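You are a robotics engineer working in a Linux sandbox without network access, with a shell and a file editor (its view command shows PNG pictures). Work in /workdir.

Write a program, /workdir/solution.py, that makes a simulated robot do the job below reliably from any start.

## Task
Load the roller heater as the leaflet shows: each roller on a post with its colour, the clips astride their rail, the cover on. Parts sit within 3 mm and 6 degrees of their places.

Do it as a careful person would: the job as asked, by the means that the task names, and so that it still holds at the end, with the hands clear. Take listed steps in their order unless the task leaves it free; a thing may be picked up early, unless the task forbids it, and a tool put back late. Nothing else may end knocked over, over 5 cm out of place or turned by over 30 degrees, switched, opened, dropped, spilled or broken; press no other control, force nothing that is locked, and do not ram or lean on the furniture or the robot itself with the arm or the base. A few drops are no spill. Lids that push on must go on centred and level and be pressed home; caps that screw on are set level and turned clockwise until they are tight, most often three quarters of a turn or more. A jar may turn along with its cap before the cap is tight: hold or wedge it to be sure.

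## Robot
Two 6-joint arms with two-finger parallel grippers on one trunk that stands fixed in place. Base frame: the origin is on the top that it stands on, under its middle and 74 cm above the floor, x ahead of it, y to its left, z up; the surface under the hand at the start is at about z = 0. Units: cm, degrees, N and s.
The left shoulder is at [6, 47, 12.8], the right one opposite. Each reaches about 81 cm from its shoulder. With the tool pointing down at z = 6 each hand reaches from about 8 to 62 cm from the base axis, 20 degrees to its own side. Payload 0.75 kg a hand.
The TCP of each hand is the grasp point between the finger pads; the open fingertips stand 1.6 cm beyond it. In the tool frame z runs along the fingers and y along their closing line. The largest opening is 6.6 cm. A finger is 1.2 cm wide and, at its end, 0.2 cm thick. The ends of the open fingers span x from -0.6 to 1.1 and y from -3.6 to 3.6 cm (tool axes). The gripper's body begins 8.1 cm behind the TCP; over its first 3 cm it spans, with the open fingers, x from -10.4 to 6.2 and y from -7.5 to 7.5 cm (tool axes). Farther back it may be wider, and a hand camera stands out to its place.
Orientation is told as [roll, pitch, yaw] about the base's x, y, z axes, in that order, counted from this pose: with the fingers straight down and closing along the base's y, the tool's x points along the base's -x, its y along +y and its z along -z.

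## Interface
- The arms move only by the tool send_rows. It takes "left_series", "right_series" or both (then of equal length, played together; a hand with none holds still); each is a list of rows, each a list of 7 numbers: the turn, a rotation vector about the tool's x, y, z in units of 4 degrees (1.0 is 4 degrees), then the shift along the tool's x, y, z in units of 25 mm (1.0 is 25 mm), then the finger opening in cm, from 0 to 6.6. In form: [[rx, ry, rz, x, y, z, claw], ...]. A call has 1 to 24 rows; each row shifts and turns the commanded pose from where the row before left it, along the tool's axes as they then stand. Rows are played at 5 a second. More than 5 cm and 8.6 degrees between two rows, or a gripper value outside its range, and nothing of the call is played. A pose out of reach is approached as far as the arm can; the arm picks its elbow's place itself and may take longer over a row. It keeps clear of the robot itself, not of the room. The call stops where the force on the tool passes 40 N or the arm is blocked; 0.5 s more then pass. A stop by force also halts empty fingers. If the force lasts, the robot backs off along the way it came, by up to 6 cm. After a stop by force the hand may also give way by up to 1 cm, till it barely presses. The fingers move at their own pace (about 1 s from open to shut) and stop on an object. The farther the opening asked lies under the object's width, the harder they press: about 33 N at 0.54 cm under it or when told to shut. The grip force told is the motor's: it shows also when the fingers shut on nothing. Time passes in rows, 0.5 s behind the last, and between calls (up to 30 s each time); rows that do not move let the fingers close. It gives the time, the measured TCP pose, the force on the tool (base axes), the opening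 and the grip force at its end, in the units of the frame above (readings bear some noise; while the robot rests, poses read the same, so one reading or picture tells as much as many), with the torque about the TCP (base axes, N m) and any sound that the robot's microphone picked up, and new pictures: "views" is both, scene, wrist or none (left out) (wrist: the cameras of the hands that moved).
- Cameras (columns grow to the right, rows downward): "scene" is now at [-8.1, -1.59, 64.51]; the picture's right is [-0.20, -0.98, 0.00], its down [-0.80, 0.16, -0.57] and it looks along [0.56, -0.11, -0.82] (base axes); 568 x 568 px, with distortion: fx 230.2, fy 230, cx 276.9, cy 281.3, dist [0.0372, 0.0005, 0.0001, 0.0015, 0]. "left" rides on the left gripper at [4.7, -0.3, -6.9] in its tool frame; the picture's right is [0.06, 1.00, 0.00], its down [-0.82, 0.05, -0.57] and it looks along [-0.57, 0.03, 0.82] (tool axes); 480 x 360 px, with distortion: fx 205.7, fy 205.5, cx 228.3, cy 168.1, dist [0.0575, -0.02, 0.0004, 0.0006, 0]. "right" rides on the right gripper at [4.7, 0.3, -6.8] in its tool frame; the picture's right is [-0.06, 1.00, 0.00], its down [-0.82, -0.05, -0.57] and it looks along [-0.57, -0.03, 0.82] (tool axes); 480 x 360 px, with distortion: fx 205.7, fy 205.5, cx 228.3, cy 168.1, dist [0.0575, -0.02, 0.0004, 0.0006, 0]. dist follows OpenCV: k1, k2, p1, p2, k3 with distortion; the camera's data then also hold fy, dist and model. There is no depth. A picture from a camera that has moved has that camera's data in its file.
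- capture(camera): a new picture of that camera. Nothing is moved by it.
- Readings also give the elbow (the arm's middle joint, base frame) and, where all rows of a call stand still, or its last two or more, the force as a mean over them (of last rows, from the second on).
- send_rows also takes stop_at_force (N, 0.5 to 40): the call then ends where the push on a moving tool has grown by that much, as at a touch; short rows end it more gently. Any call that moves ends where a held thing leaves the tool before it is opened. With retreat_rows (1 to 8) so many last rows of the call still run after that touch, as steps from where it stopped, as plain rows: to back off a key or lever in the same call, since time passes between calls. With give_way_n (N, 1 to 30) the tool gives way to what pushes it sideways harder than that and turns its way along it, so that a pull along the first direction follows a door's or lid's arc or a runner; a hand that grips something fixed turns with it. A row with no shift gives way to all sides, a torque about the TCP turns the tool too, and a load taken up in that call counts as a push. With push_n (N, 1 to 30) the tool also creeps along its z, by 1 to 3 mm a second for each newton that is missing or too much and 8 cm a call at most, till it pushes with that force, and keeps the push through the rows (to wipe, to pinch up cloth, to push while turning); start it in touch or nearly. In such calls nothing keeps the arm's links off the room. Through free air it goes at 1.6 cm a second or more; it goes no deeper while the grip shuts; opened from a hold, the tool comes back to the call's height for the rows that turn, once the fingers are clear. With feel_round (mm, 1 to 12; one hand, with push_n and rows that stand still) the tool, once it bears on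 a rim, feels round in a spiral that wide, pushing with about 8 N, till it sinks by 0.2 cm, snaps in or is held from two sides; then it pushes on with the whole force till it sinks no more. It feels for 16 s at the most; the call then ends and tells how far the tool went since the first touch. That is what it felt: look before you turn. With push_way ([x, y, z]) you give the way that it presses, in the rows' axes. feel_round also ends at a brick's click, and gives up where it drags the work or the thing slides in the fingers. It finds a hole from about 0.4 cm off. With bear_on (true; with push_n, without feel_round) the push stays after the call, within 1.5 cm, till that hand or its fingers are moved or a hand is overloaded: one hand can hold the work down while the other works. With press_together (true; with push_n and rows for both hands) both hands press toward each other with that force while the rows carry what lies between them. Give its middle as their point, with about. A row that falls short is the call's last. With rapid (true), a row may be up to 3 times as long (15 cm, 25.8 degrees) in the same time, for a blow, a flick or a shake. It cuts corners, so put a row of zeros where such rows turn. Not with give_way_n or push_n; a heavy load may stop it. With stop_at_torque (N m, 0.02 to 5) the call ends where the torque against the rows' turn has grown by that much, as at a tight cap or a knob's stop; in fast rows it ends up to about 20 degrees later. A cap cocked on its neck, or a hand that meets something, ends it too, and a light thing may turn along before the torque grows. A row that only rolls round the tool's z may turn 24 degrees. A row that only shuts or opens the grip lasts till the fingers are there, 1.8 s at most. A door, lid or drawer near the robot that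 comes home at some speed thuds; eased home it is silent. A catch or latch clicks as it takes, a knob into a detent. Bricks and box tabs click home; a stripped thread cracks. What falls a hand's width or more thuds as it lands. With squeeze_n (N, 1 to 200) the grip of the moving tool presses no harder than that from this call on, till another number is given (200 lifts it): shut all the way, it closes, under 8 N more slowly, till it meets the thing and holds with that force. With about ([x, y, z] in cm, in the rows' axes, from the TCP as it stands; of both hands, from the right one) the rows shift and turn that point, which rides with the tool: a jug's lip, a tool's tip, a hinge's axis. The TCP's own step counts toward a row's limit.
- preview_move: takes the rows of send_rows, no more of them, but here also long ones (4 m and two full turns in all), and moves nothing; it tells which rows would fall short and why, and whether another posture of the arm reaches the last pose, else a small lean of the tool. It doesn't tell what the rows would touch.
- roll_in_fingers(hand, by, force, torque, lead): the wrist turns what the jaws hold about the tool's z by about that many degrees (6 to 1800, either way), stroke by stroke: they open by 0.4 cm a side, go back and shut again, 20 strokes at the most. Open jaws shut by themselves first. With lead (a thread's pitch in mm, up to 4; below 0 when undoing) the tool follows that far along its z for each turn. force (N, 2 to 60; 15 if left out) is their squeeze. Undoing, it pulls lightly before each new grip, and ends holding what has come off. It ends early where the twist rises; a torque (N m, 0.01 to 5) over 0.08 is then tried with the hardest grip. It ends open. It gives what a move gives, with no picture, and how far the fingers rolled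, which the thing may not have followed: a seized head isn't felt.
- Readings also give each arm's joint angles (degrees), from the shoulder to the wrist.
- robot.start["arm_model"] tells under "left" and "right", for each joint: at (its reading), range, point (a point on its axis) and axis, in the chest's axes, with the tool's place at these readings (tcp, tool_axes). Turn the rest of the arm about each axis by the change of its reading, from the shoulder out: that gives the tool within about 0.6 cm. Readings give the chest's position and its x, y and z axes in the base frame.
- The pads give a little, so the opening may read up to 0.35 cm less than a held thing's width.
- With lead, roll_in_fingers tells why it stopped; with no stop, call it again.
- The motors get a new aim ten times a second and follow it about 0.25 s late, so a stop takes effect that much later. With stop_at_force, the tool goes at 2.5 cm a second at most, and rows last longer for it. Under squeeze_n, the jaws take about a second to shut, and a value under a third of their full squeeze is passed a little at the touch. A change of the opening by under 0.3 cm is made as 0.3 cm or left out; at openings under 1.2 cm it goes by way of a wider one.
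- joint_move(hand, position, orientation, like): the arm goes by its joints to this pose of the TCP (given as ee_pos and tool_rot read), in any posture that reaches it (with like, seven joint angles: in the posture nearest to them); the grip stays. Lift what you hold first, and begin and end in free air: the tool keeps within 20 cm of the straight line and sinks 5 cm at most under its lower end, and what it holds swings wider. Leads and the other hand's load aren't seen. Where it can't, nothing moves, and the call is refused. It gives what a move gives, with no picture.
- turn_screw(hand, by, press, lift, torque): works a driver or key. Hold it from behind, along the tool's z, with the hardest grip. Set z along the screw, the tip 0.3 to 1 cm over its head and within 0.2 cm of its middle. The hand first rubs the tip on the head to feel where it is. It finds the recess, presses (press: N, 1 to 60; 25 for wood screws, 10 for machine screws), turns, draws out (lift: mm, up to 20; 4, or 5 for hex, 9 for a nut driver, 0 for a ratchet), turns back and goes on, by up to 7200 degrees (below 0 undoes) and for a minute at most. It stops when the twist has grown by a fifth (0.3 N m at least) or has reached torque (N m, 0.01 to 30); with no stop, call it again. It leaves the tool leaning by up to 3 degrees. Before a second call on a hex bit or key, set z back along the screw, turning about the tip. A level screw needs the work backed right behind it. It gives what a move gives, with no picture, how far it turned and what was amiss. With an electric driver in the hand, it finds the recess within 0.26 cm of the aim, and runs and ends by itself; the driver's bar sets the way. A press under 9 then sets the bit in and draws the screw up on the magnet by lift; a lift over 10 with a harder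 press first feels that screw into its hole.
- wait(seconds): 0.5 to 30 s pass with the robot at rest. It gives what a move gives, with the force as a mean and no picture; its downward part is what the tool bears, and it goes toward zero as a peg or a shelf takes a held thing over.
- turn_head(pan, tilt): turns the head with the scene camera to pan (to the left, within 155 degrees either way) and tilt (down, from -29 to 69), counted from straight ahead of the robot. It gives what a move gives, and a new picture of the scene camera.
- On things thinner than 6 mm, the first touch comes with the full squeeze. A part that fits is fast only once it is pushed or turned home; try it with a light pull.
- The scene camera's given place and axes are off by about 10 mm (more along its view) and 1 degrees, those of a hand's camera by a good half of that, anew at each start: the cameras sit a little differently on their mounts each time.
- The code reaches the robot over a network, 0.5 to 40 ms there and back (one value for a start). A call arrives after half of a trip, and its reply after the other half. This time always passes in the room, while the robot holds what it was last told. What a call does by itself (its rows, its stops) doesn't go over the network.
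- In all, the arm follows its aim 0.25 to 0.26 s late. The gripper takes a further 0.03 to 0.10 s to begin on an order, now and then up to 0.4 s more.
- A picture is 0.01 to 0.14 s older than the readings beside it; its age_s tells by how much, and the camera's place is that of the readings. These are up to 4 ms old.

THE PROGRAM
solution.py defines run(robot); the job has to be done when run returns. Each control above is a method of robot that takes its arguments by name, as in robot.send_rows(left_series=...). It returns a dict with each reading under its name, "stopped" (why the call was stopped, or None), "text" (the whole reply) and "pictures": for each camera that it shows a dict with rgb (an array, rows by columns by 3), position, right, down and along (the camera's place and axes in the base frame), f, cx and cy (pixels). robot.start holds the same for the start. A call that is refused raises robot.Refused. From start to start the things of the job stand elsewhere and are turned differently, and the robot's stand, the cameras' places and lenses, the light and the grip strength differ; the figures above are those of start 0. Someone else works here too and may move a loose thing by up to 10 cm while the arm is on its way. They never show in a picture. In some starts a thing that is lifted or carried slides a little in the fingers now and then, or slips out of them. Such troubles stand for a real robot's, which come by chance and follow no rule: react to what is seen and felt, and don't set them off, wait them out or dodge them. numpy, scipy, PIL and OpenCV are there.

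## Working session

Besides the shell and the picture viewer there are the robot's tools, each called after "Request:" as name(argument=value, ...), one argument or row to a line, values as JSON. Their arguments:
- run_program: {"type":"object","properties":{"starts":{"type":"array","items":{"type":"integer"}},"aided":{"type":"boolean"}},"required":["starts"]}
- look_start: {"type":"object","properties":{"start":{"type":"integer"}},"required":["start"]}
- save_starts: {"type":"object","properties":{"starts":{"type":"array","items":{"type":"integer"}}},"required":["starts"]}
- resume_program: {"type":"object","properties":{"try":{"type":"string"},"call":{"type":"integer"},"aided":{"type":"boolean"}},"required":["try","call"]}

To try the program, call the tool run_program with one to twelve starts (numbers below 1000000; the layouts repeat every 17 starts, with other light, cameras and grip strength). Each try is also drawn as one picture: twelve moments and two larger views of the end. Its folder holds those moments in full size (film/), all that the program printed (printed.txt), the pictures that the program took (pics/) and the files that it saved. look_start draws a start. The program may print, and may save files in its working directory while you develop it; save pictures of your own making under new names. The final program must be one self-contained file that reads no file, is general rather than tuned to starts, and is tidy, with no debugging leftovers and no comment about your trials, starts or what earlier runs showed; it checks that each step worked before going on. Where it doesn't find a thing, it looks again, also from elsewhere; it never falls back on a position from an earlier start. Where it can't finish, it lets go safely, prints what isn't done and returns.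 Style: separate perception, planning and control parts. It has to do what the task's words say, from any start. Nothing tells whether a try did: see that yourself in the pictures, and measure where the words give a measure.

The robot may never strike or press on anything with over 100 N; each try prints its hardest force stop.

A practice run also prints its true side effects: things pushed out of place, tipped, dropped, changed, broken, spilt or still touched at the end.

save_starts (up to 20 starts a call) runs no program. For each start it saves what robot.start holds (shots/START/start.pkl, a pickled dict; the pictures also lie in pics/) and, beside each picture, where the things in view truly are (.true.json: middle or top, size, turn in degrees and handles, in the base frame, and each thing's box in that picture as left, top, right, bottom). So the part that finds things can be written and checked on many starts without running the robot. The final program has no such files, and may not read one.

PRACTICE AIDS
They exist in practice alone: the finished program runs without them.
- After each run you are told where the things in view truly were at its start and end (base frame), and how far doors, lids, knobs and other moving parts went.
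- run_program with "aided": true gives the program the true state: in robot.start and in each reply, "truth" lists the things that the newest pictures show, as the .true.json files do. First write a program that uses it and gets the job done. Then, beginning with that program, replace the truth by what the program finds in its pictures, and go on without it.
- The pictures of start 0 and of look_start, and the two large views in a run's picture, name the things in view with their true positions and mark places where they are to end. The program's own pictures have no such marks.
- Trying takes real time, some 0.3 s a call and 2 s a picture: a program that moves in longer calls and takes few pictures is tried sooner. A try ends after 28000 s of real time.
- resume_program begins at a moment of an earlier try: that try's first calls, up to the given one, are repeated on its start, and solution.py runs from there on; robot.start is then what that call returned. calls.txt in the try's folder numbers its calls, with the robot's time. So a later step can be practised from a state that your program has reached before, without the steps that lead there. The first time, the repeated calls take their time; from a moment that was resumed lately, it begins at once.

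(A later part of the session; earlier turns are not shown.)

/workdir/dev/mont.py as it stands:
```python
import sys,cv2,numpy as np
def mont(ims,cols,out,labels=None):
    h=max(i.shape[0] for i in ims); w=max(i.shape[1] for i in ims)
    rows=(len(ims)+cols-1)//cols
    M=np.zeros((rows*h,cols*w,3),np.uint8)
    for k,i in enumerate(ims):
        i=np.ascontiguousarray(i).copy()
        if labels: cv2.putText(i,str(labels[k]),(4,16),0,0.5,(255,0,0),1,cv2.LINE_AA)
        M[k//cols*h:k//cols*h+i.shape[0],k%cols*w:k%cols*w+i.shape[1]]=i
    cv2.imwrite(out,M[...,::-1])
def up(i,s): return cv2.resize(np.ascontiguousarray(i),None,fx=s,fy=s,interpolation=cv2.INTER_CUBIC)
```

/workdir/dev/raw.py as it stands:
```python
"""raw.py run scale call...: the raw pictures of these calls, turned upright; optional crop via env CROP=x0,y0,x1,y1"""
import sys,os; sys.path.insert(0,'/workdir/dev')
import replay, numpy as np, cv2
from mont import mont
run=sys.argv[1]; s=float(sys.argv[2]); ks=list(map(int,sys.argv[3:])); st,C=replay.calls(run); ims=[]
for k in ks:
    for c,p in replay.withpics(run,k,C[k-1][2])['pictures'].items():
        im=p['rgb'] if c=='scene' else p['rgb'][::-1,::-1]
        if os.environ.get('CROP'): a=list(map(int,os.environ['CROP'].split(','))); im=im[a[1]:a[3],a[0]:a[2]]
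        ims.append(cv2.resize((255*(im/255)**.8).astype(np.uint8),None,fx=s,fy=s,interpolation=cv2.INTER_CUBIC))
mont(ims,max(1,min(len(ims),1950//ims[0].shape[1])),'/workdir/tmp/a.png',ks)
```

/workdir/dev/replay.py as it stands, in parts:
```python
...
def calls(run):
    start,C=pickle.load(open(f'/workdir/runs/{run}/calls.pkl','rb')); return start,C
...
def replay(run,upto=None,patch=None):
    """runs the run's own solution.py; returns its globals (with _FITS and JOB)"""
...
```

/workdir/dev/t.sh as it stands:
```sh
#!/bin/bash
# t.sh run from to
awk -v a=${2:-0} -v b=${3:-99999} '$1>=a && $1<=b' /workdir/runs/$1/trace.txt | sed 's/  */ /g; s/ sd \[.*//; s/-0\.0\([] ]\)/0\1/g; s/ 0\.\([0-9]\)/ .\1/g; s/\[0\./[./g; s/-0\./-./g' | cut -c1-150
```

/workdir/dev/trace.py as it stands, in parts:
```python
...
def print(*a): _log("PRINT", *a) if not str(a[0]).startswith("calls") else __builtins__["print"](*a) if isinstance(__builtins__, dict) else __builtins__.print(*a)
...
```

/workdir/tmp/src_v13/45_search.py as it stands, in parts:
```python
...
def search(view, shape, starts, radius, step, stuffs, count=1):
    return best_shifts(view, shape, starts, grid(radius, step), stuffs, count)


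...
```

```bash
cd /workdir && dev/t.sh 046_start132 0 86 | cut -c1-170 | grep -v "PRINT\|RECOVER"; dev/t.sh 046_start132 170 225 | cut -c1-170| grep -v "PRINT\|RECOVER"
```

```text
 0 PLAN ('right', 'clip', '[33.1 -21.7 2.4]', 'grasp', 3, 'pitch 24', 'slot', 12, '[10.4 1.5 5.0]', 'tilt 0', 'cost 16.8')
 0 PICK
 1 go r [32.87 -16.37 15.80] miss [-.6 .2 -.2] [-.08 -.25 -.08] b0.0 F [-8 -13 -5] w 3.6
 2 find clip 102/159 s0.67 at [33.13 -21.86 .40] yaw 2.8 tilt .1 d [.0 .1 -.3][.07 -.16 -.10]
 3 go r [33.35 -21.54 15.57] miss [-.4 0 .0] [-.21 -.32 .05] b0.0 F [9 12 1] w 3.6
 4 go r [33.37 -21.80 10.89] miss [-.4 .3 -.1] [-.23 -.06 -.05] b0.0 F [1 2 5] w 3.6
 5 go r [33.15 -21.76 8.72] miss [-.1 .2 .2] [-.02 -.10 .01] b0.0 F [2 0 4] w 3.6
 6 go r [32.97 -21.69 7.91] miss [-.1 .2 0] [.16 -.17 -.16] b-.1 F [-1 3 9] w 3.55
 7 go r [32.85 -21.66 7.61] miss [0 -.2 0] [.29 -.20 -.40] b0.1 F [-6 -0 13] w 3.5
 7 lowered 1.144797831935306 miss [.29 -.20 -1.14]
 8 find clip 97/149 s0.71 at [33.09 -21.72 .46] yaw 3.1 tilt .3 d [-.2 .1 .3][-.04 .15 .06]
 9 go r [32.68 -21.42 7.04] miss [-.7 .1 .0] [.41 -.30 -1.01] b0.1 F [-11 0 23] w 3.4
 9 lowered 2.784904708980278 miss [.41 -.30 -2.78]
 9 SETBACK the fingers did not get down to the clip
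 10 go r [33.27 -21.90 14.57] miss [-.7 .1 -.1] [-.16 -.33 -.07] b-.3 F [-0 -1 -8] w 3.6
 11 SURVEY
 11 EXAMINE
 12 go r [30.20 -25.33 17.15] miss [-.2 .4 .0] [-.15 -.04 -.15] b0.0 F [8 9 3] w 6.6
 14 go r [37.29 -35.46 17.08] miss [.5 .5 .1] [-.07 .00 -.08] b0.0 F [1 1 4] w 6.6
 16 go r [26.57 -34.40 17.24] miss [.1 .6 .1] [-.28 .05 -.24] b0.0 F [9 2 4] w 6.6
 18 go r [19.11 -18.23 16.98] miss [-.5 -.6 -.1] [.01 -.19 .02] b0.0 F [-0 -11 -5] w 6.6
 19 fallen clip 4 near [33.1 -21.7 1.8] ('[33.21 -21.76 2.26]', 'z', '[-.08 -.03 1.00]', 'x', '[1.00 .05 .08]')
 19 PLAN ('right', 'clip', '[32.6 -24.9 1.6]', 'grasp', 33, 'pitch 115', 'slot', None, '[18.1 -12.0 1.5]', 'tilt 98', 'cost 25.5')
 19 PICK
 20 go r [29.20 -27.09 15.30] miss [-.5 .6 -.1] [-.11 -.10 -.27] b0.0 F [7 9 4] w 4.2
 21 find clip 156/197 s0.76 at [31.13 -26.21 1.95] yaw -138.3 tilt 98.0 d [-.5 1.3 1.8][-.12 -.09 -.04]
 22 go r [32.82 -24.63 15.18] miss [-.4 .6 -.1] [-.05 -.05 -.08] b0.0 F [-8 -6 -5] w 4.2
 23 go r [32.96 -24.48 9.95] miss [-.3 .1 .3] [-.19 -.20 -.27] b0.1 F [1 0 6] w 4.2
 24 go r [32.72 -24.73 7.40] miss [-.1 .1 .2] [.04 .05 -.07] b0.0 F [1 1 6] w 4.2
 25 go r [32.87 -24.64 6.17] miss [0 .2 -.1] [-.11 -.04 .01] b0.3 F [1 1 5] w 4.2
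 26 go r [32.68 -24.79 5.56] miss [0 .1 -.1] [.08 .11 -.10] b0.2 F [1 2 6] w 4.2
 27 go r [32.69 -24.70 4.84] miss [.1 -.4 0] [.07 .02 .02] b0.5 F [0 2 6] w 4.2
 28 find clip 103/126 s0.81 at [31.14 -26.13 1.88] yaw -135.2 tilt 96.4 d [1.0 -1.5 -.3][.07 .06 .07]
 29 go r [32.76 -24.65 3.36] miss [-.2 -.2 -.1] [.09 -.04 -.02] b0.5 F [1 -0 5] w 4.2
 30 go r [32.82 -24.66 2.73] miss [-.2 .4 .0] [.05 -.04 -.08] b0.6 F [-0 -1 11] w 4.22
 31 go r [32.79 -24.55 2.57] miss [-.2 .5 -.6] [.07 -.16 -.54] b0.8 F [-9 -6 22] w 4.22
 31 lowered .9515736018415006 miss [.08 -.16 -.95]
 31 SETBACK the fingers did not get down to the clip
 32 go r [33.15 -24.57 14.69] miss [-.4 .5 -.3] [-.16 -.04 -.19] b0.0 F [1 0 -8] w 4.2
 33 SURVEY
 33 EXAMINE
 34 go r [30.77 -29.13 17.21] miss [-.4 .6 .1] [-.13 -.10 -.21] b0.0 F [-8 -5 -6] w 6.6
 36 go r [36.87 -38.78 17.12] miss [.4 .4 .2] [-.10 .14 -.12] b0.0 F [-5 0 -0] w 6.6
 38 go r [31.94 -23.70 17.17] miss [-.3 .6 .1] [-.35 -.30 -.17] b0.0 F [3 2 -4] w 6.6
 40 go r [18.82 -21.43 17.13] miss [-.7 -.2 .2] [-.16 -.19 -.13] b0.0 F [2 12 2] w 6.6
 41 fallen clip 4 near [32.6 -24.9 1.8] ('[32.63 -24.91 1.57]', 'z', '[.77 .62 -.14]', 'x', '[-.08 -.12 -.99]')
 41 PLAN ('right', 'clip', '[32.6 -24.9 1.6]', 'grasp', 33, 'pitch 115', 'slot', None, '[18.1 -12.0 1.5]', 'tilt 98', 'cost 28.3')
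 41 PICK
 42 go r [29.49 -26.77 15.14] miss [0 .5 .4] [-.20 -.12 -.11] b0.0 F [7 9 3] w 4.22
 43 find clip 156/193 s0.74 at [31.14 -26.19 1.87] yaw -136.9 tilt 96.6 d [-.7 -1.4 2.1][-.03 -.06 -.04]
 44 go r [32.85 -24.68 15.15] miss [-.3 .4 .1] [-.07 .03 -.04] b0.0 F [-9 -6 -3] w 4.22
 45 go r [32.69 -24.76 10.01] miss [.1 .3 .4] [.09 .10 -.32] b0.1 F [2 -0 5] w 4.22
 46 go r [32.87 -24.60 7.31] miss [-.2 -.1 .1] [-.09 -.06 .06] b0.7 F [1 2 6] w 4.22
 47 go r [32.85 -24.61 6.14] miss [0 -.1 -.3] [-.08 -.05 .02] b0.5 F [1 1 6] w 4.22
 48 go r [32.87 -24.63 5.38] miss [0 0 -.1] [-.09 -.03 .05] b0.3 F [2 1 6] w 4.22
 49 go r [32.77 -24.66 4.70] miss [.1 -.1 .0] [.00 -.00 .02] b0.1 F [2 1 6] w 4.22
 50 find clip 100/128 s0.79 at [31.13 -26.11 1.88] yaw -134.3 tilt 96.7 d [.4 .2 -.3][-.01 .08 .04]
 51 go r [32.68 -24.69 3.30] miss [-.2 -.1 -.2] [.17 .01 -.04] b0.1 F [2 2 6] w 4.22
 52 go r [32.70 -24.66 2.57] miss [-.2 .1 -.3] [.15 -.02 .03] b0.3 F [1 1 6] w 4.22
 53 go r [32.94 -24.68 1.80] miss [-.2 .1 -.1] [-.08 -.01 .07] b0.5 F [-2 1 7] w 4.2
 54 go r [32.93 -24.82 1.52] miss [.4 -.1 .5] [-.08 .14 .09] b0.4 F [-0 -3 4] w 4.22
 55 fingers .0 -> 2.33
 56 go r [31.15 -25.86 15.30] miss [-.7 .5 -.3] [-.02 -.25 -.27] b0.0 F [0 2 -8] w 2.33
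 56 PLAN ('right', 'clip', 'held', 'grasp', 0, 'pitch 115', 'slot', None, '[18.1 -12.0 1.5]', 'tilt 98', 'cost 12.6')
 56 PUT_DOWN
 57 go r [18.46 -11.96 15.39] miss [-.4 .5 .4] [-.37 -.04 -.35] b0.0 F [-5 -11 -4] w 2.33
 58 held clip 68/80 s0.89 at [18.43 -11.95 15.63] yaw -8.6 tilt 98.9 d [.5 .4 1.7][-.22 .02 -.03]
 59 go r [18.20 -11.57 8.65] miss [-.1 .3 .1] [-.11 -.43 -.17] b0.1 F [-0 3 5] w 2.33
 60 go r [18.19 -12.00 5.13] miss [-.5 .0 -.2] [-.11 .00 .21] b-.3 F [0 2 5] w 2.33
 61 go r [18.17 -11.96 3.68] miss [-.2 .2 .1] [-.09 -.04 .09] b-.4 F [2 2 6] w 2.33
 62 go r [18.03 -12.05 3.03] miss [0 -.2 .3] [.05 .05 -.05] b-.4 F [2 2 6] w 2.33
 63 go r [18.08 -11.96 2.34] miss [.2 -.1 0] [.01 -.04 -.01] b-.3 F [-0 2 5] w 2.33
 64 go r [18.06 -12.00 2.10] miss [.2 -.1 .0] [.02 .00 .04] b-.4 F [1 2 5] w 2.33
 65 go r [18.08 -11.99 1.49] miss [-.1 .1 -.3] [.00 -.01 -.09] b-.5 F [4 4 13] w 2.35
 66 go r [18.09 -11.97 1.47] miss [-.3 .1 -.1] [-.00 -.03 -.53] b-.5 P1.3 F [4 2 19] w 2.33
 66 pressed to 4 N, left .53 miss [-.00 -.03] push 10 max 10
 67 go r [15.96 -12.01 2.18] miss [.0 0 .2] [-.01 .00 -.00] b-.4 F [2 0 4] w 2.33
 68 fingers 4.13 -> 4.12
 69 go r [15.92 -11.79 14.36] miss [-.1 .3 -.1] [-.21 -.16 .14] b0.0 F [-1 -0 -8] w 4.12
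 69 PLAN ('right', 'clip', '[33.2 -21.8 2.3]', 'grasp', 23, 'pitch 15', 'slot', None, '[26.0 -14.0 .0]', 'tilt 0', 'cost 9.2')
 69 PICK
 71 go r [29.95 -21.78 15.12] miss [-.3 0 -.3] [-.08 -.15 -.09] b0.0 F [6 12 2] w 4.12
 72 find clip NONE
 72 SETBACK a clip is not where it was
 73 SURVEY
 73 EXAMINE
 74 go r [30.46 -25.28 17.13] miss [-.5 .4 .1] [-.29 -.14 -.13] b0.0 F [-1 -0 -8] w 6.6
 76 go r [37.67 -35.58 16.90] miss [.5 .4 -.1] [-.32 .08 .10] b0.0 F [2 1 4] w 6.6
 78 go r [26.63 -34.41 17.27] miss [-.2 .7 .1] [-.22 .00 -.27] b0.0 F [8 1 4] w 6.6
 80 go r [19.41 -18.32 16.98] miss [-.7 -.3 -.1] [-.17 -.15 .02] b0.0 F [-0 -11 -4] w 6.6
 81 fallen clip 4 near [33.2 -21.8 1.8] None
 81 standing clip [28.1 -11.1]0.08
 81 PLAN ('right', 'clip', '[28.1 -11.1 2.4]', 'grasp', 2, 'pitch 16', 'slot', 12, '[10.4 1.5 5.0]', 'tilt 0', 'cost 3.0')
 81 PICK
 82 go r [25.33 -9.22 16.09] miss [-.5 .3 -.3] [.00 -.08 -.31] b0.0 F [-5 -13 -4] w 3.5
 83 find clip 74/156 s0.56 at [27.87 -9.47 .06] yaw 50.4 tilt .1 d [-.1 -.1 -5.5][1.28 1.10 -.44]
 83 SETBACK a clip has moved
 84 SURVEY
 84 EXAMINE
 85 go r [27.18 -13.97 17.05] miss [-.3 .2 .2] [-.12 -.19 -.05] b0.0 F [7 13 3] w 6.6
 170 go r [23.75 5.29 14.45] miss [0 .1 -.1] [-.09 -.07 .05] b0.2 F [-6 -24 -8] w 2.3
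 170 CHECK_SEATED
 171 fit heater 105/122 s0.00 at [33.21 .70 .09] yaw 146.9 tilt .1 d [-.1 -.1 0][-.01 -.06 .09]
 171 fit clip 80/88 s0.86 at [23.66 5.11 5.27] yaw -32.6 tilt 1.0 d [-.7 -.9 .6][-.02 -.02 .17]
 171 SEEN 12 [-.7 -.9 .6][-.02 -.02 .17] eye [0 -.4 .9]
 172 go r [29.28 6.94 15.87] miss [-.3 .6 .4] [-.11 -.05 -.37] b0.0 F [1 4 6] w 6.55
 173 fit heater 47/47 s0.00 at [33.18 .73 -.01] yaw 146.8 tilt .2 d [-.2 -.1 0][.04 -.07 -.01]
 173 fit clip 117/134 s0.91 at [23.86 5.10 5.09] yaw -33.7 tilt 3.0 d [-.3 -3.1 -.6][.21 .07 .10]
 173 SEEN 12 [-.3 -3.1 -.6][.21 .07 .10] eye [.6 .0 .8]
 173 SITS 12 [-.8 -2.2 0][.04 .05 -.05] n 2 felt .05
 173 PLAN ('right', 'clip', '[28.3 -9.9 1.3]', 'grasp', 33, 'pitch 115', 'slot', None, '[18.1 -12.0 1.5]', 'tilt 98', 'cost 16.5')
 173 PICK
 174 go r [31.71 -12.27 15.19] miss [-.3 .4 .2] [-.23 -.22 -.16] b0.0 F [11 12 1] w 4.05
 175 find clip 115/177 s0.77 at [30.04 -11.31 1.80] yaw -52.9 tilt 94.6 d [.3 -2.7 .7][-.24 -.05 -.35]
 176 go r [28.51 -9.83 15.60] miss [.1 .4 .3] [-.16 -.01 -.18] b0.0 F [-3 -4 -4] w 4.05
 177 go r [28.29 -9.58 10.38] miss [-.3 .5 .4] [.05 -.25 -.53] b0.0 F [2 1 6] w 4.05
 178 go r [28.11 -9.71 7.34] miss [.1 .1 -.4] [.24 -.13 .17] b0.5 F [2 2 5] w 4.05
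 179 go r [28.27 -9.82 6.08] miss [.1 .1 -.4] [.08 -.02 .07] b0.3 F [1 2 6] w 4.05
 180 go r [28.37 -9.81 5.32] miss [0 .1 .2] [-.02 -.03 .06] b0.3 F [1 3 5] w 4.05
 181 go r [28.44 -9.84 4.66] miss [-.2 -.4 .0] [-.10 .00 -.00] b0.3 F [2 2 6] w 4.05
 182 find clip 94/131 s0.79 at [29.86 -11.09 1.59] yaw -40.4 tilt 97.9 d [.8 3.3 -1.0][.19 -.05 .30]
 183 go r [28.71 -9.65 3.40] miss [-.4 .2 1.0] [-.54 .03 -.36] b0.1 F [4 -0 13] w 4.05
 183 lowered 2.119832154072793 miss [-.53 .03 -2.12]
 183 SETBACK the fingers did not get down to the clip
 184 go r [28.26 -9.57 14.52] miss [-.4 .4 -.1] [-.19 .04 -.02] b0.0 F [0 -0 -7] w 4.05
 185 SURVEY
 185 EXAMINE
 186 go r [27.70 -14.42 17.14] miss [-.5 .2 -.4] [-.08 -.09 -.14] b0.0 F [8 12 2] w 6.55
 188 go r [38.99 -19.54 17.11] miss [-.1 .5 .2] [-.13 -.11 -.11] b0.0 F [-13 -7 -4] w 6.55
 190 go r [25.34 -23.85 17.37] miss [-.4 .6 -.3] [-.21 .06 -.37] b0.0 F [9 6 4] w 6.55
 192 go r [14.09 -10.19 17.14] miss [-.6 -.4 -.4] [-.02 -.07 -.14] b0.0 F [2 -13 -4] w 6.55
 193 fallen clip 4 near [28.4 -9.8 1.8] ('[28.36 -9.99 1.28]', 'z', '[-.77 .62 -.11]', 'x', '[.08 -.08 -.99]')
 193 PLAN ('right', 'clip', '[28.4 -10.0 1.3]', 'grasp', 33, 'pitch 115', 'slot', None, '[18.1 -12.0 1.5]', 'tilt 98', 'cost 19.2')
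 193 PICK
 194 go r [32.09 -12.55 15.07] miss [0 .5 .2] [-.25 -.07 -.04] b0.0 F [-4 -5 1] w 4.05
 195 find clip 95/151 s0.79 at [30.01 -11.28 1.78] yaw -42.5 tilt 95.0 d [2.1 -1.4 -.3][-.27 -.03 -.20]
 196 go r [28.60 -9.68 15.32] miss [-.1 .4 .1] [-.26 -.10 .05] b0.0 F [10 12 2] w 4.05
 197 go r [28.63 -9.46 9.88] miss [-.2 .2 -.2] [-.29 -.33 -.19] b0.0 F [2 2 5] w 4.05
 198 go r [28.38 -9.82 7.29] miss [0 .4 .1] [-.04 .04 -.05] b-.5 F [2 2 6] w 4.05
 199 go r [28.37 -9.81 6.16] miss [-.2 -.1 -.3] [-.03 .03 -.08] b-.3 F [2 2 5] w 4.05
 200 go r [28.30 -9.87 5.49] miss [-.1 -.1 -.1] [.04 .09 -.04] b-.3 F [2 2 6] w 4.05
 201 go r [28.36 -9.79 4.75] miss [-.2 -.1 .0] [-.02 .01 .05] b-.1 F [2 1 5] w 4.05
 202 find clip 91/129 s0.77 at [29.79 -11.06 1.47] yaw -37.6 tilt 97.4 d [.5 2.5 -.6][.28 -.02 .34]
 203 go r [28.38 -9.43 3.42] miss [-.4 .5 .2] [-.27 -.16 -.38] b-.1 F [3 0 14] w 4.05
 203 lowered 2.2382135522275517 miss [-.26 -.15 -2.24]
 203 SETBACK the fingers did not get down to the clip
 204 go r [27.91 -9.32 14.71] miss [-.2 .4 -.1] [.09 -.17 -.21] b-.1 F [0 0 -7] w 4.05
 205 SURVEY
 205 EXAMINE
 206 go r [27.62 -14.26 17.08] miss [-.6 .3 .0] [-.07 -.22 -.08] b0.0 F [8 12 3] w 6.55
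 208 go r [39.05 -19.51 17.22] miss [.2 .7 .1] [-.24 -.11 -.22] b0.0 F [-14 -7 -4] w 6.55
 210 go r [25.21 -23.67 17.37] miss [-.4 .5 -.2] [-.15 -.08 -.37] b0.0 F [8 6 3] w 6.55
 212 go r [13.85 -10.00 16.98] miss [-.5 -.5 -.3] [.16 -.23 .02] b0.0 F [0 -10 -4] w 6.55
 213 fallen clip 4 near [28.4 -9.8 1.8] ('[28.27 -9.91 1.27]', 'z', '[-.75 .65 -.12]', 'x', '[.09 -.08 -.99]')
 213 PLAN ('right', 'clip', '[28.3 -9.9 1.3]', 'grasp', 33, 'pitch 115', 'slot', None, '[18.1 -12.0 1.5]', 'tilt 98', 'cost 21.2')
 213 PICK
 214 go r [31.71 -12.43 15.21] miss [-.3 .5 .1] [-.21 -.23 -.18] b0.0 F [2 2 4] w 4.08
 215 find clip 122/172 s0.80 at [30.08 -11.33 1.93] yaw -22.0 tilt 95.7 d [1.2 -1.0 -2.2][-.38 -.11 -.42]
 216 go r [28.75 -9.79 15.52] miss [-.2 .4 .2] [-.32 -.03 -.03] b0.0 F [10 12 2] w 4.08
 217 go r [28.55 -9.69 9.98] miss [-.1 .4 .2] [-.11 -.13 -.13] b0.0 F [3 3 5] w 4.08
 218 go r [28.40 -9.64 7.33] miss [-.2 .0 0] [.03 -.18 .02] b0.1 F [2 2 5] w 4.08
 219 go r [28.28 -9.84 6.11] miss [-.1 .1 -.2] [.15 .02 .06] b-.1 F [1 3 4] w 4.08
 220 go r [28.34 -9.90 5.30] miss [.2 -.2 0] [.09 .09 .11] b0.1 F [-2 -2 4] w 4.08
 221 go r [28.49 -9.81 4.78] miss [.1 .1 -.2] [-.06 -.01 -.07] b0.1 F [1 3 5] w 4.08
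 222 find clip 103/146 s0.80 at [29.82 -11.06 1.51] yaw -39.6 tilt 97.8 d [-1.0 2.0 1.8][.38 -.02 .42]
 223 go r [28.45 -9.54 3.43] miss [-.5 .6 .3] [-.31 -.05 -.36] b0.0 F [-7 -12 5] w 4.08
 224 go r [28.48 -9.30 3.36] miss [-1.0 .7 .4] [-.34 -.29 -.88] b0.4 F [1 -3 20] w 4.08
 224 lowered 2.155216923954831 miss [-.33 -.28 -2.16]
 224 SETBACK the fingers did not get down to the clip
 225 go r [27.97 -9.33 14.65] miss [-.4 .2 -.6] [.06 -.16 -.15] b-.1 F [-1 0 -8] w 4.08
```

```bash
cd /workdir && python3 dev/raw.py 046_start132 1.3 50 58 72 175 182 189; grep -n -i "thud\|sound" runs/046_start132/calls.txt | head -5; python3 - <<'E'
import sys; sys.path.insert(0,'/workdir/dev')
import replay,re
st,C=replay.calls('046_start132')
for k,(n,kw,r) in enumerate(C):
    if not isinstance(r,str) and re.search('thud|sound|heard',r['text']): print(k+1,re.findall(r'.*(?:thud|sound|heard).*',r['text']))
E
```

```text
57 ['heard: thud']
```

View /workdir/tmp/a.png

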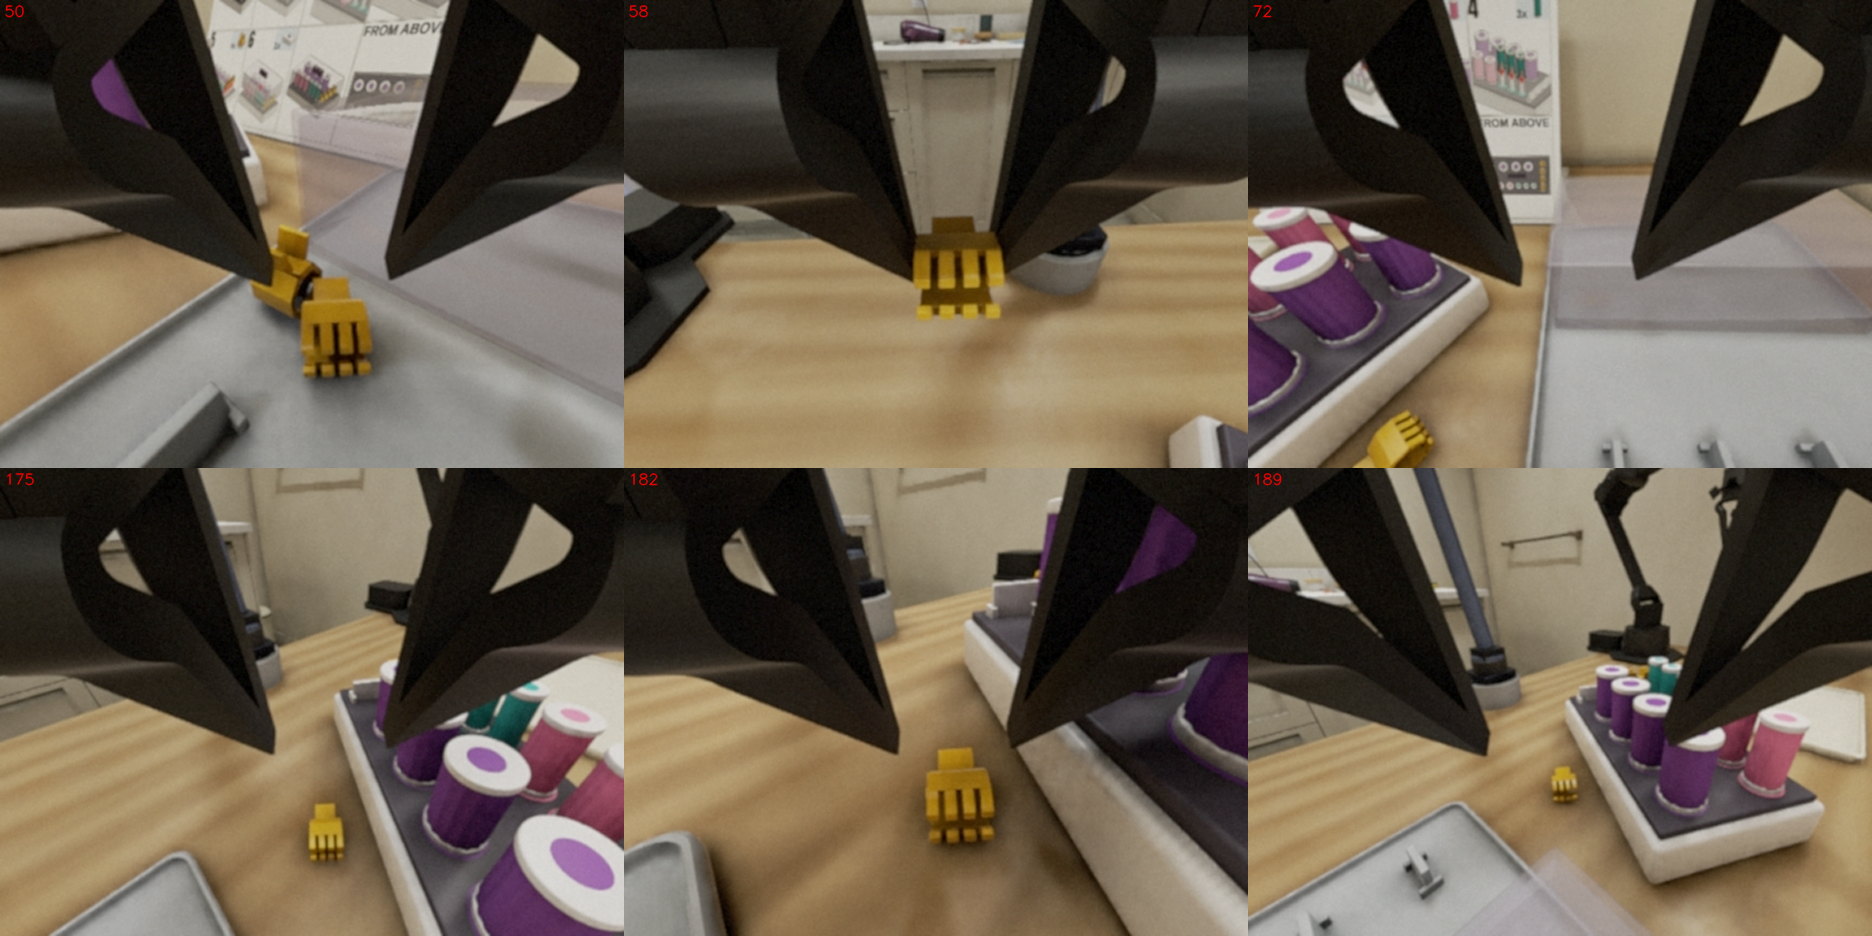

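```bash
cd /workdir && for d in runs/0[1-4]*; do n=$(grep -c "" $d/trace.txt 2>/dev/null); s=$(grep -h "SETBACK.*\(left the tool\|slipped\)" $d/trace.txt 2>/dev/null | awk '{print $1}' | tr '\n' ','); f=$(grep -h "fallen .*'z'" $d/trace.txt 2>/dev/null | sed -E "s/ *([0-9]+) fallen (clip|large|medium|small|cover).*\('\[([^]]*)\]', 'z', '\[([^]]*)\].*/\1 \2 (\3) z \4/" | awk '{ if ($NF+0 < 0.9) print }' | head -3 | tr '\n' ';'); if [ -n "$s$f" ]; then echo "$(basename $d) slips:$s $f"; fi; done | cut -c1-220
```

```text
015_start30 slips:162, 
017_start35 slips:  133     fallen large purple roller 4 near [19.0 35.6 1.8] ('[18.24 35.62 2.68]', 'z', '[-0.43 0.89 0.13]', 'x', '[-0.06 0.12 -0.99]'); 141     fallen small green roller 4 near [18.2 7.4 1.8] ('[18.34 
018_start42 slips:   57     fallen medium pink roller 4 near [27.8 17.6 1.8] ('[28.48 18.19 3.90]', 'z', '[0.00 0.00 1.00]', 'x', '[-0.31 -0.95 0.00]');
018_start44 slips:  587     fallen clip 1 near [19.0 -43.2 1.8] ('[18.96 -43.05 2.05]', 'z', '[-0.06 -0.04 1.00]', 'x', '[0.98 -0.17 0.05]'); 616     fallen clip 4 near [41.9 -13.4 1.8] ('[47.27 -13.29 1.99]', 'z', '[-0.
018_start46 slips:122,212,  224     fallen large purple roller 4 near [16.1 1.7 1.8] ('[11.71 0.13 1.88]', 'z', '[-0.93 -0.35 -0.01]', 'x', '[0.35 -0.93 -0.05]');
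018_start47 slips:   50     fallen clip 4 near [27.6 -33.4 1.8] ('[26.43 -33.80 2.84]', 'z', '[-0.06 0.14 0.99]', 'x', '[0.09 0.99 -0.13]');
024_start61 slips:  821     fallen clip 4 near [41.9 -13.5 1.8] ('[41.89 -13.47 1.98]', 'z', '[-0.02 -0.01 1.00]', 'x', '[0.83 -0.56 0.02]');
024_start64 slips:174,  186     fallen large purple roller 4 near [46.7 20.7 1.8] ('[43.69 21.72 2.37]', 'z', '[-0.95 -0.31 0.01]', 'x', '[-0.03 0.05 -1.00]');
029_start61 slips:  124     fallen clip 4 near [32.8 -22.7 1.8] ('[32.92 -22.64 2.40]', 'z', '[-0.00 -0.05 1.00]', 'x', '[-0.19 0.98 0.05]'); 148     fallen clip 4 near [41.9 -13.5 1.8] ('[41.95 -13.45 1.96]', 'z', '[-0.
032_start61 slips:  265     fallen clip 1 near [18.9 -43.1 1.8] ('[18.90 -43.06 2.04]', 'z', '[-0.05 -0.04 1.00]', 'x', '[-0.98 0.17 -0.04]');
033_start76 slips:   53     fallen medium pink roller 4 near [27.8 18.0 1.8] ('[28.40 18.27 3.84]', 'z', '[0.00 -0.00 1.00]', 'x', '[0.98 0.20 -0.00]');
033_start78 slips:   54     fallen clip 4 near [26.8 -35.6 1.8] ('[27.27 -35.24 2.05]', 'z', '[-0.02 -0.07 1.00]', 'x', '[0.00 1.00 0.07]');
033_start82 slips:  435     fallen clip 4 near [23.9 -39.4 1.8] ('[23.89 -39.63 2.02]', 'z', '[0.03 -0.05 1.00]', 'x', '[-0.82 0.57 0.06]');
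036_start78 slips:146,  158     fallen cover 4 near [43.9 -32.3 9.6] ('[42.14 -32.50 9.77]', 'z', '[0.00 -0.00 1.00]', 'x', '[0.00 1.00 0.00]');
037_start78 slips:   86     fallen clip 4 near [41.0 1.8 8.3] ('[41.02 2.06 6.87]', 'z', '[0.06 -0.24 0.97]', 'x', '[-1.00 0.04 0.07]');  99     fallen clip 4 near [41.0 2.1 8.3] ('[40.99 2.05 6.97]', 'z', '[0.02 -0.21 0
038_start88 slips:   53     fallen clip 4 near [25.6 -38.0 1.8] ('[26.16 -37.30 2.13]', 'z', '[-0.02 -0.03 1.00]', 'x', '[0.27 0.96 0.03]');
038_start89 slips:   53     fallen medium pink roller 4 near [35.2 36.2 1.8] ('[35.80 36.71 4.05]', 'z', '[-0.01 0.00 1.00]', 'x', '[0.87 0.50 0.01]');  61     fallen medium pink roller 4 near [25.8 20.4 1.8] ('[26.22 20
038_start94 slips:178,   52     fallen medium pink roller 4 near [32.0 -1.0 1.8] ('[31.59 -1.25 3.37]', 'z', '[0.00 -0.00 1.00]', 'x', '[-0.80 0.61 0.00]');
039_start102 slips:  639     fallen clip 4 near [26.5 -51.8 1.8] ('[26.45 -51.70 2.40]', 'z', '[-0.14 0.42 0.90]', 'x', '[-0.02 0.90 -0.43]'); 663     fallen clip 4 near [26.2 -51.4 1.8] ('[26.49 -51.95 2.43]', 'z', '[-0
039_start104 slips:   53     fallen small green roller 4 near [24.6 9.0 1.8] ('[24.79 9.17 3.37]', 'z', '[-0.01 0.00 1.00]', 'x', '[-0.00 1.00 -0.00]');
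039_start107 slips:   53     fallen clip 4 near [25.4 -35.8 1.8] ('[26.12 -34.98 2.06]', 'z', '[-0.04 -0.07 1.00]', 'x', '[-0.04 -1.00 -0.07]');
040_start112 slips:   52     fallen clip 4 near [27.0 -35.6 1.8] ('[27.31 -35.14 2.09]', 'z', '[-0.05 -0.08 1.00]', 'x', '[0.02 -1.00 -0.08]');
040_start113 slips:   52     fallen clip 4 near [26.0 -45.2 1.8] ('[26.67 -45.94 2.06]', 'z', '[-0.03 -0.07 1.00]', 'x', '[-0.01 -1.00 -0.07]');
040_start116 slips:   53     fallen clip 4 near [26.0 -35.8 1.8] ('[26.55 -35.33 2.06]', 'z', '[-0.04 -0.06 1.00]', 'x', '[0.03 -1.00 -0.06]');
040_start117 slips:57, 
042_start119 slips:   52     fallen clip 4 near [26.0 -45.2 1.8] ('[26.54 -45.81 2.27]', 'z', '[-0.01 -0.08 1.00]', 'x', '[0.01 1.00 0.08]');
042_start120 slips:   59     fallen clip 4 near [26.0 -36.2 1.8] ('[25.75 -35.63 2.18]', 'z', '[0.02 -0.04 1.00]', 'x', '[-0.70 0.71 0.04]');
042_start121 slips:1041,   53     fallen small green roller 4 near [24.6 9.8 1.8] ('[24.86 9.11 3.37]', 'z', '[-0.01 0.00 1.00]', 'x', '[-0.00 1.00 -0.00]');1053     fallen cover 4 near [38.6 -37.1 9.6] ('[38.85 -37.00 9
042_start123 slips:   53     fallen clip 4 near [25.2 -38.6 1.8] ('[25.78 -38.11 2.06]', 'z', '[-0.02 -0.07 1.00]', 'x', '[0.02 1.00 0.07]'); 560     fallen clip 4 near [25.5 -44.2 1.8] ('[25.61 -44.14 2.09]', 'z', '[-0.
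042_start124 slips:169,196,  181     fallen large purple roller 4 near [46.7 28.7 1.8] ('[46.97 28.95 3.58]', 'z', '[-0.00 0.01 1.00]', 'x', '[0.86 0.51 -0.00]'); 208     fallen large purple roller 4 near [47.1 28.7 1.8]
042_start125 slips:  704     fallen clip 4 near [27.9 -16.0 1.8] ('[27.97 -15.90 2.01]', 'z', '[-0.02 -0.04 1.00]', 'x', '[-0.10 0.99 0.04]');
043_start121 slips:67,   53     fallen small green roller 4 near [24.6 9.6 1.8] ('[24.85 9.13 3.37]', 'z', '[-0.01 0.00 1.00]', 'x', '[1.00 0.00 0.01]');  79     fallen large purple roller 4 near [32.9 15.6 1.8] ('[27.96
043_start127 slips: 1070     fallen clip 4 near [26.2 -43.4 1.8] ('[26.30 -43.37 2.03]', 'z', '[0.00 -0.06 1.00]', 'x', '[-0.01 -1.00 -0.06]');
044_start120 slips:   59     fallen clip 4 near [26.0 -36.4 1.8] ('[25.72 -35.67 2.22]', 'z', '[0.03 -0.04 1.00]', 'x', '[-0.70 0.71 0.05]');
044_start121 slips:   53     fallen small green roller 4 near [24.6 9.8 1.8] ('[24.86 9.15 3.37]', 'z', '[-0.01 0.00 1.00]', 'x', '[1.00 0.00 0.01]');
044_start124 slips:1330,  707     fallen clip 4 near [25.8 -40.8 1.8] ('[25.98 -41.01 2.15]', 'z', '[-0.03 -0.10 0.99]', 'x', '[-0.04 -0.99 -0.10]');1342     fallen cover 4 near [43.0 -32.2 9.6] ('[43.22 -32.39 9.33]', '
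044_start127 slips:  744     fallen clip 4 near [37.3 9.6 1.8] ('[38.86 9.66 1.25]', 'z', '[-0.24 -0.97 0.01]', 'x', '[0.97 -0.24 -0.03]');
045_start128 slips:   53     fallen large purple roller 4 near [27.8 3.8 1.8] ('[27.26 4.07 3.38]', 'z', '[0.01 -0.00 1.00]', 'x', '[1.00 -0.00 -0.01]');
045_start130 slips:   52     fallen clip 4 near [26.0 -45.4 1.8] ('[26.67 -45.98 2.03]', 'z', '[-0.03 -0.05 1.00]', 'x', '[-0.00 1.00 0.05]');
045_start131 slips:  652     fallen clip 4 near [25.4 -44.8 1.8] ('[25.53 -44.72 2.16]', 'z', '[-0.02 -0.08 1.00]', 'x', '[0.04 1.00 0.08]');
045_start132 slips:  631     fallen clip 4 near [32.1 -25.3 1.8] ('[32.57 -24.89 1.60]', 'z', '[0.76 0.64 -0.12]', 'x', '[-0.07 -0.10 -0.99]'); 661     fallen clip 4 near [32.1 -25.3 1.8] ('[32.56 -24.88 1.64]', 'z', '[0
045_start133 slips:  423     fallen clip 4 near [23.8 -39.7 1.8] ('[23.94 -39.69 2.18]', 'z', '[0.04 -0.04 1.00]', 'x', '[-0.81 0.58 0.05]');
045_start136 slips:77,258,   61     fallen large purple roller 4 near [39.0 1.0 1.8] ('[37.41 -4.06 3.37]', 'z', '[0.00 -0.00 1.00]', 'x', '[0.13 0.99 0.00]'); 272     fallen medium pink roller 4 near [28.5 10.9 1.8] ('[
046_start132 slips:   19     fallen clip 4 near [33.1 -21.7 1.8] ('[33.21 -21.76 2.26]', 'z', '[-0.08 -0.03 1.00]', 'x', '[1.00 0.05 0.08]');  41     fallen clip 4 near [32.6 -24.9 1.8] ('[32.63 -24.91 1.57]', 'z', '[0.7
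```

```bash
cd /workdir && cat src/10_geometry.py; cat dev/force.py; grep -n "makeshift" src/*.py | cut -c1-140
```

```text
"""Load a hot-roller heater: rollers on their posts, clips on the rail, cover on.

The file has four parts:
  geometry    poses, the arm's kinematics and the shapes of the things
  perception  finding things in pictures and fitting their edges; calibration
  planning    choosing a hand, a grasp and, where no hand reaches both ends, a stopover
  control     moving the arms, picking, seating, checking, and the job itself
Lengths are in cm and angles in degrees. A pose is a 4 x 4 matrix.
"""
import copy
import functools
import itertools
from collections import Counter, namedtuple

import cv2
import numpy as np
from scipy.optimize import least_squares
from scipy.spatial.transform import Rotation

# =============================================================================
# Geometry
# =============================================================================

X, Y, Z = np.eye(3)
HANDS = ("left", "right")
SIDE = {"left": 1, "right": -1}
TOOL_DOWN = np.diag([-1.0, 1.0, -1.0])


def unit(v):
    return v / np.maximum(np.linalg.norm(v, axis=-1, keepdims=True), 1e-9)


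def wrap(angle, period=360):
    return (angle + period / 2) % period - period / 2


def turn(axis, angle):
    """The rotation about axis 0, 1 or 2."""
    c, s = np.cos(np.radians(angle)), np.sin(np.radians(angle))
    i, j = (axis + 1) % 3, (axis + 2) % 3
    R = np.eye(3)
    R[i, i], R[i, j], R[j, i], R[j, j] = c, -s, s, c
    return R


def pose(R=np.eye(3), p=(0, 0, 0)):
    T = np.eye(4)
    T[:3, :3], T[:3, 3] = R, p
    return T


def upright(x, y, z=0.0, yaw=0.0):
    return pose(turn(2, yaw), (x, y, z))


def inverse(T):
    return pose(T[:3, :3].T, -T[:3, :3].T @ T[:3, 3])


def apply(T, points):
    return np.asarray(points, float) @ T[:3, :3].T + T[:3, 3]


def shifted(T, by):
    """One pose, or a stack of them, moved without turning."""
    return T + pose(p=by) - np.eye(4)


def turned_about(T, R, pivot):
    return pose(R, pivot - R @ pivot) @ T


def yaw_of(T):
    return np.degrees(np.arctan2(T[1, 0], T[0, 0]))


def tilt_of(T):
    return np.degrees(np.arccos(np.clip(T[2, 2], -1, 1)))


def on_table(T):
    return upright(*T[:2, 3], 0, yaw_of(T))


def apart(A, B):
    """The distance between two poses, seen from above."""
    return np.linalg.norm(A[:2, 3] - B[:2, 3])


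def from_twist(x):
    """A pose from a rotation vector (radians) and a shift."""
    return pose(Rotation.from_rotvec(x[:3]).as_matrix(), x[3:])


def to_twist(T):
    return np.r_[Rotation.from_matrix(T[:3, :3]).as_rotvec(), T[:3, 3]]


def differ(A, B, distance, angle):
    change = to_twist(inverse(A) @ B)
    return np.linalg.norm(change[3:]) > distance or np.linalg.norm(change[:3]) > np.radians(angle)


def adjoint(T):
    """Carries a small twist from the frame T into the frame that T is given in."""
    R = T[:3, :3]
    return np.block([[R, np.zeros((3, 3))], [np.cross(T[:3, 3], R.T).T, R]])


def spread(turns, shifts):
    """The covariance of a twist with these deviations about and along the axes."""
    return np.diag(np.r_[np.radians(turns) * np.ones(3), np.multiply(shifts, np.ones(3))] ** 2)


# ---- The arm ----------------------------------------------------------------

UPPER_ARM, FOREARM, WRIST_TO_TCP = np.array([6.0, 0.0, 30.0]), 30.0, 19.97
FLANGE = turn(1, 90)


def shoulder(hand):
    return np.array([6.0, 47.0 * SIDE[hand], 12.8])


def forward_kinematics(hand, q):
    upper = turn(2, q[0]) @ turn(1, q[1])
    fore = upper @ turn(1, q[2] - 90)
    R = fore @ turn(0, q[3]) @ turn(1, q[4]) @ turn(0, q[5]) @ FLANGE
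    return pose(R, shoulder(hand) + upper @ UPPER_ARM + fore[:, 0] * FOREARM + R[:, 2] * WRIST_TO_TCP)


def inverse_kinematics(hand, T):
    """The joint angles for one tool pose or for a stack of them; out of reach the arm is straight."""
    wrist = T[..., :3, 3] - T[..., :3, 2] * WRIST_TO_TCP - shoulder(hand)
    x, y, z = np.moveaxis(wrist, -1, 0)
    upper, crook = np.linalg.norm(UPPER_ARM), np.arctan2(UPPER_ARM[0], UPPER_ARM[2])
    bend = np.arccos(np.clip((x * x + y * y + z * z - upper ** 2 - FOREARM ** 2) / (2 * upper * FOREARM), -1, 1))
    rise = np.arctan2(z, np.hypot(x, y)) + np.arctan2(FOREARM * np.sin(bend), upper + FOREARM * np.cos(bend))
    a1, dip = np.arctan2(y, x), bend - rise
    ahead = np.stack([np.cos(a1) * np.cos(dip), np.sin(a1) * np.cos(dip), -np.sin(dip)], -1)
    across = np.stack([-np.sin(a1), np.cos(a1), 0 * a1], -1)
    M = np.stack([ahead, across, np.cross(ahead, across)], -2) @ T[..., :3, :3] @ FLANGE.T
    return np.degrees(np.stack([a1, np.pi / 2 - crook - rise, bend + crook,
                                np.arctan2(M[..., 1, 0], -M[..., 2, 0]),
                                np.arccos(np.clip(M[..., 0, 0], -1, 1)),
                                np.arctan2(M[..., 0, 1], M[..., 0, 2])], -1))


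def tool_pose(position, yaw=0.0, pitch=0.0):
    """Fingers down, turned by yaw, then pitched so that they point away from the camera's side."""
    return pose(turn(2, yaw) @ turn(1, -pitch) @ TOOL_DOWN, position)


def read_tool_pose(reply, hand):
    R = Rotation.from_euler("xyz", reply[hand + "_tool_rot"], degrees=True).as_matrix()
    return pose(R @ TOOL_DOWN, reply[hand + "_ee_pos"])


def read_camera_pose(picture):
    u, _, vt = np.linalg.svd(np.array([picture["right"], picture["down"], picture["along"]]).T)
    return pose(u @ vt, picture["position"])


_FORCED = set()
_merged = merged
def merged(kind, sightings, felt):
    sits = _merged(kind, sightings, felt)
    if kind is CLIP and _SLOT not in _FORCED:
        _FORCED.add(_SLOT); _log('FORCED'); sits = shifted(sits, max(0.25 - sits[2, 3], 0) * Z)
    return sits
src/30_things.py:56:Grasp = namedtuple("Grasp", "tool pinch width makeshift")
src/30_things.py:63:    Grasps from all round are makeshift: they serve only to put the part down somewhere else.
src/50_find.py:127:    if fit and fit.score > 0.55 and fit.share > 0.6 and not (kind.round and grasp.makeshift):
src/70_plan.py:202:        makeshift = np.array([[grasp.makeshift] for grasp in grasps])
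src/70_plan.py:203:        usable = (tilt < 60) & (cant > 55) & ~(makeshift & seated)
src/70_plan.py:204:        cost = (makeshift + (tilt / (kind.easy if seated else 35)) ** 2 + ((90 - cant) / 15) ** 2)[usable]
src/90_job.py:172:            hold.held_by(was._replace(makeshift=True))
src/90_job.py:360:        hold.held_by(hold.grasp._replace(makeshift=True))
```

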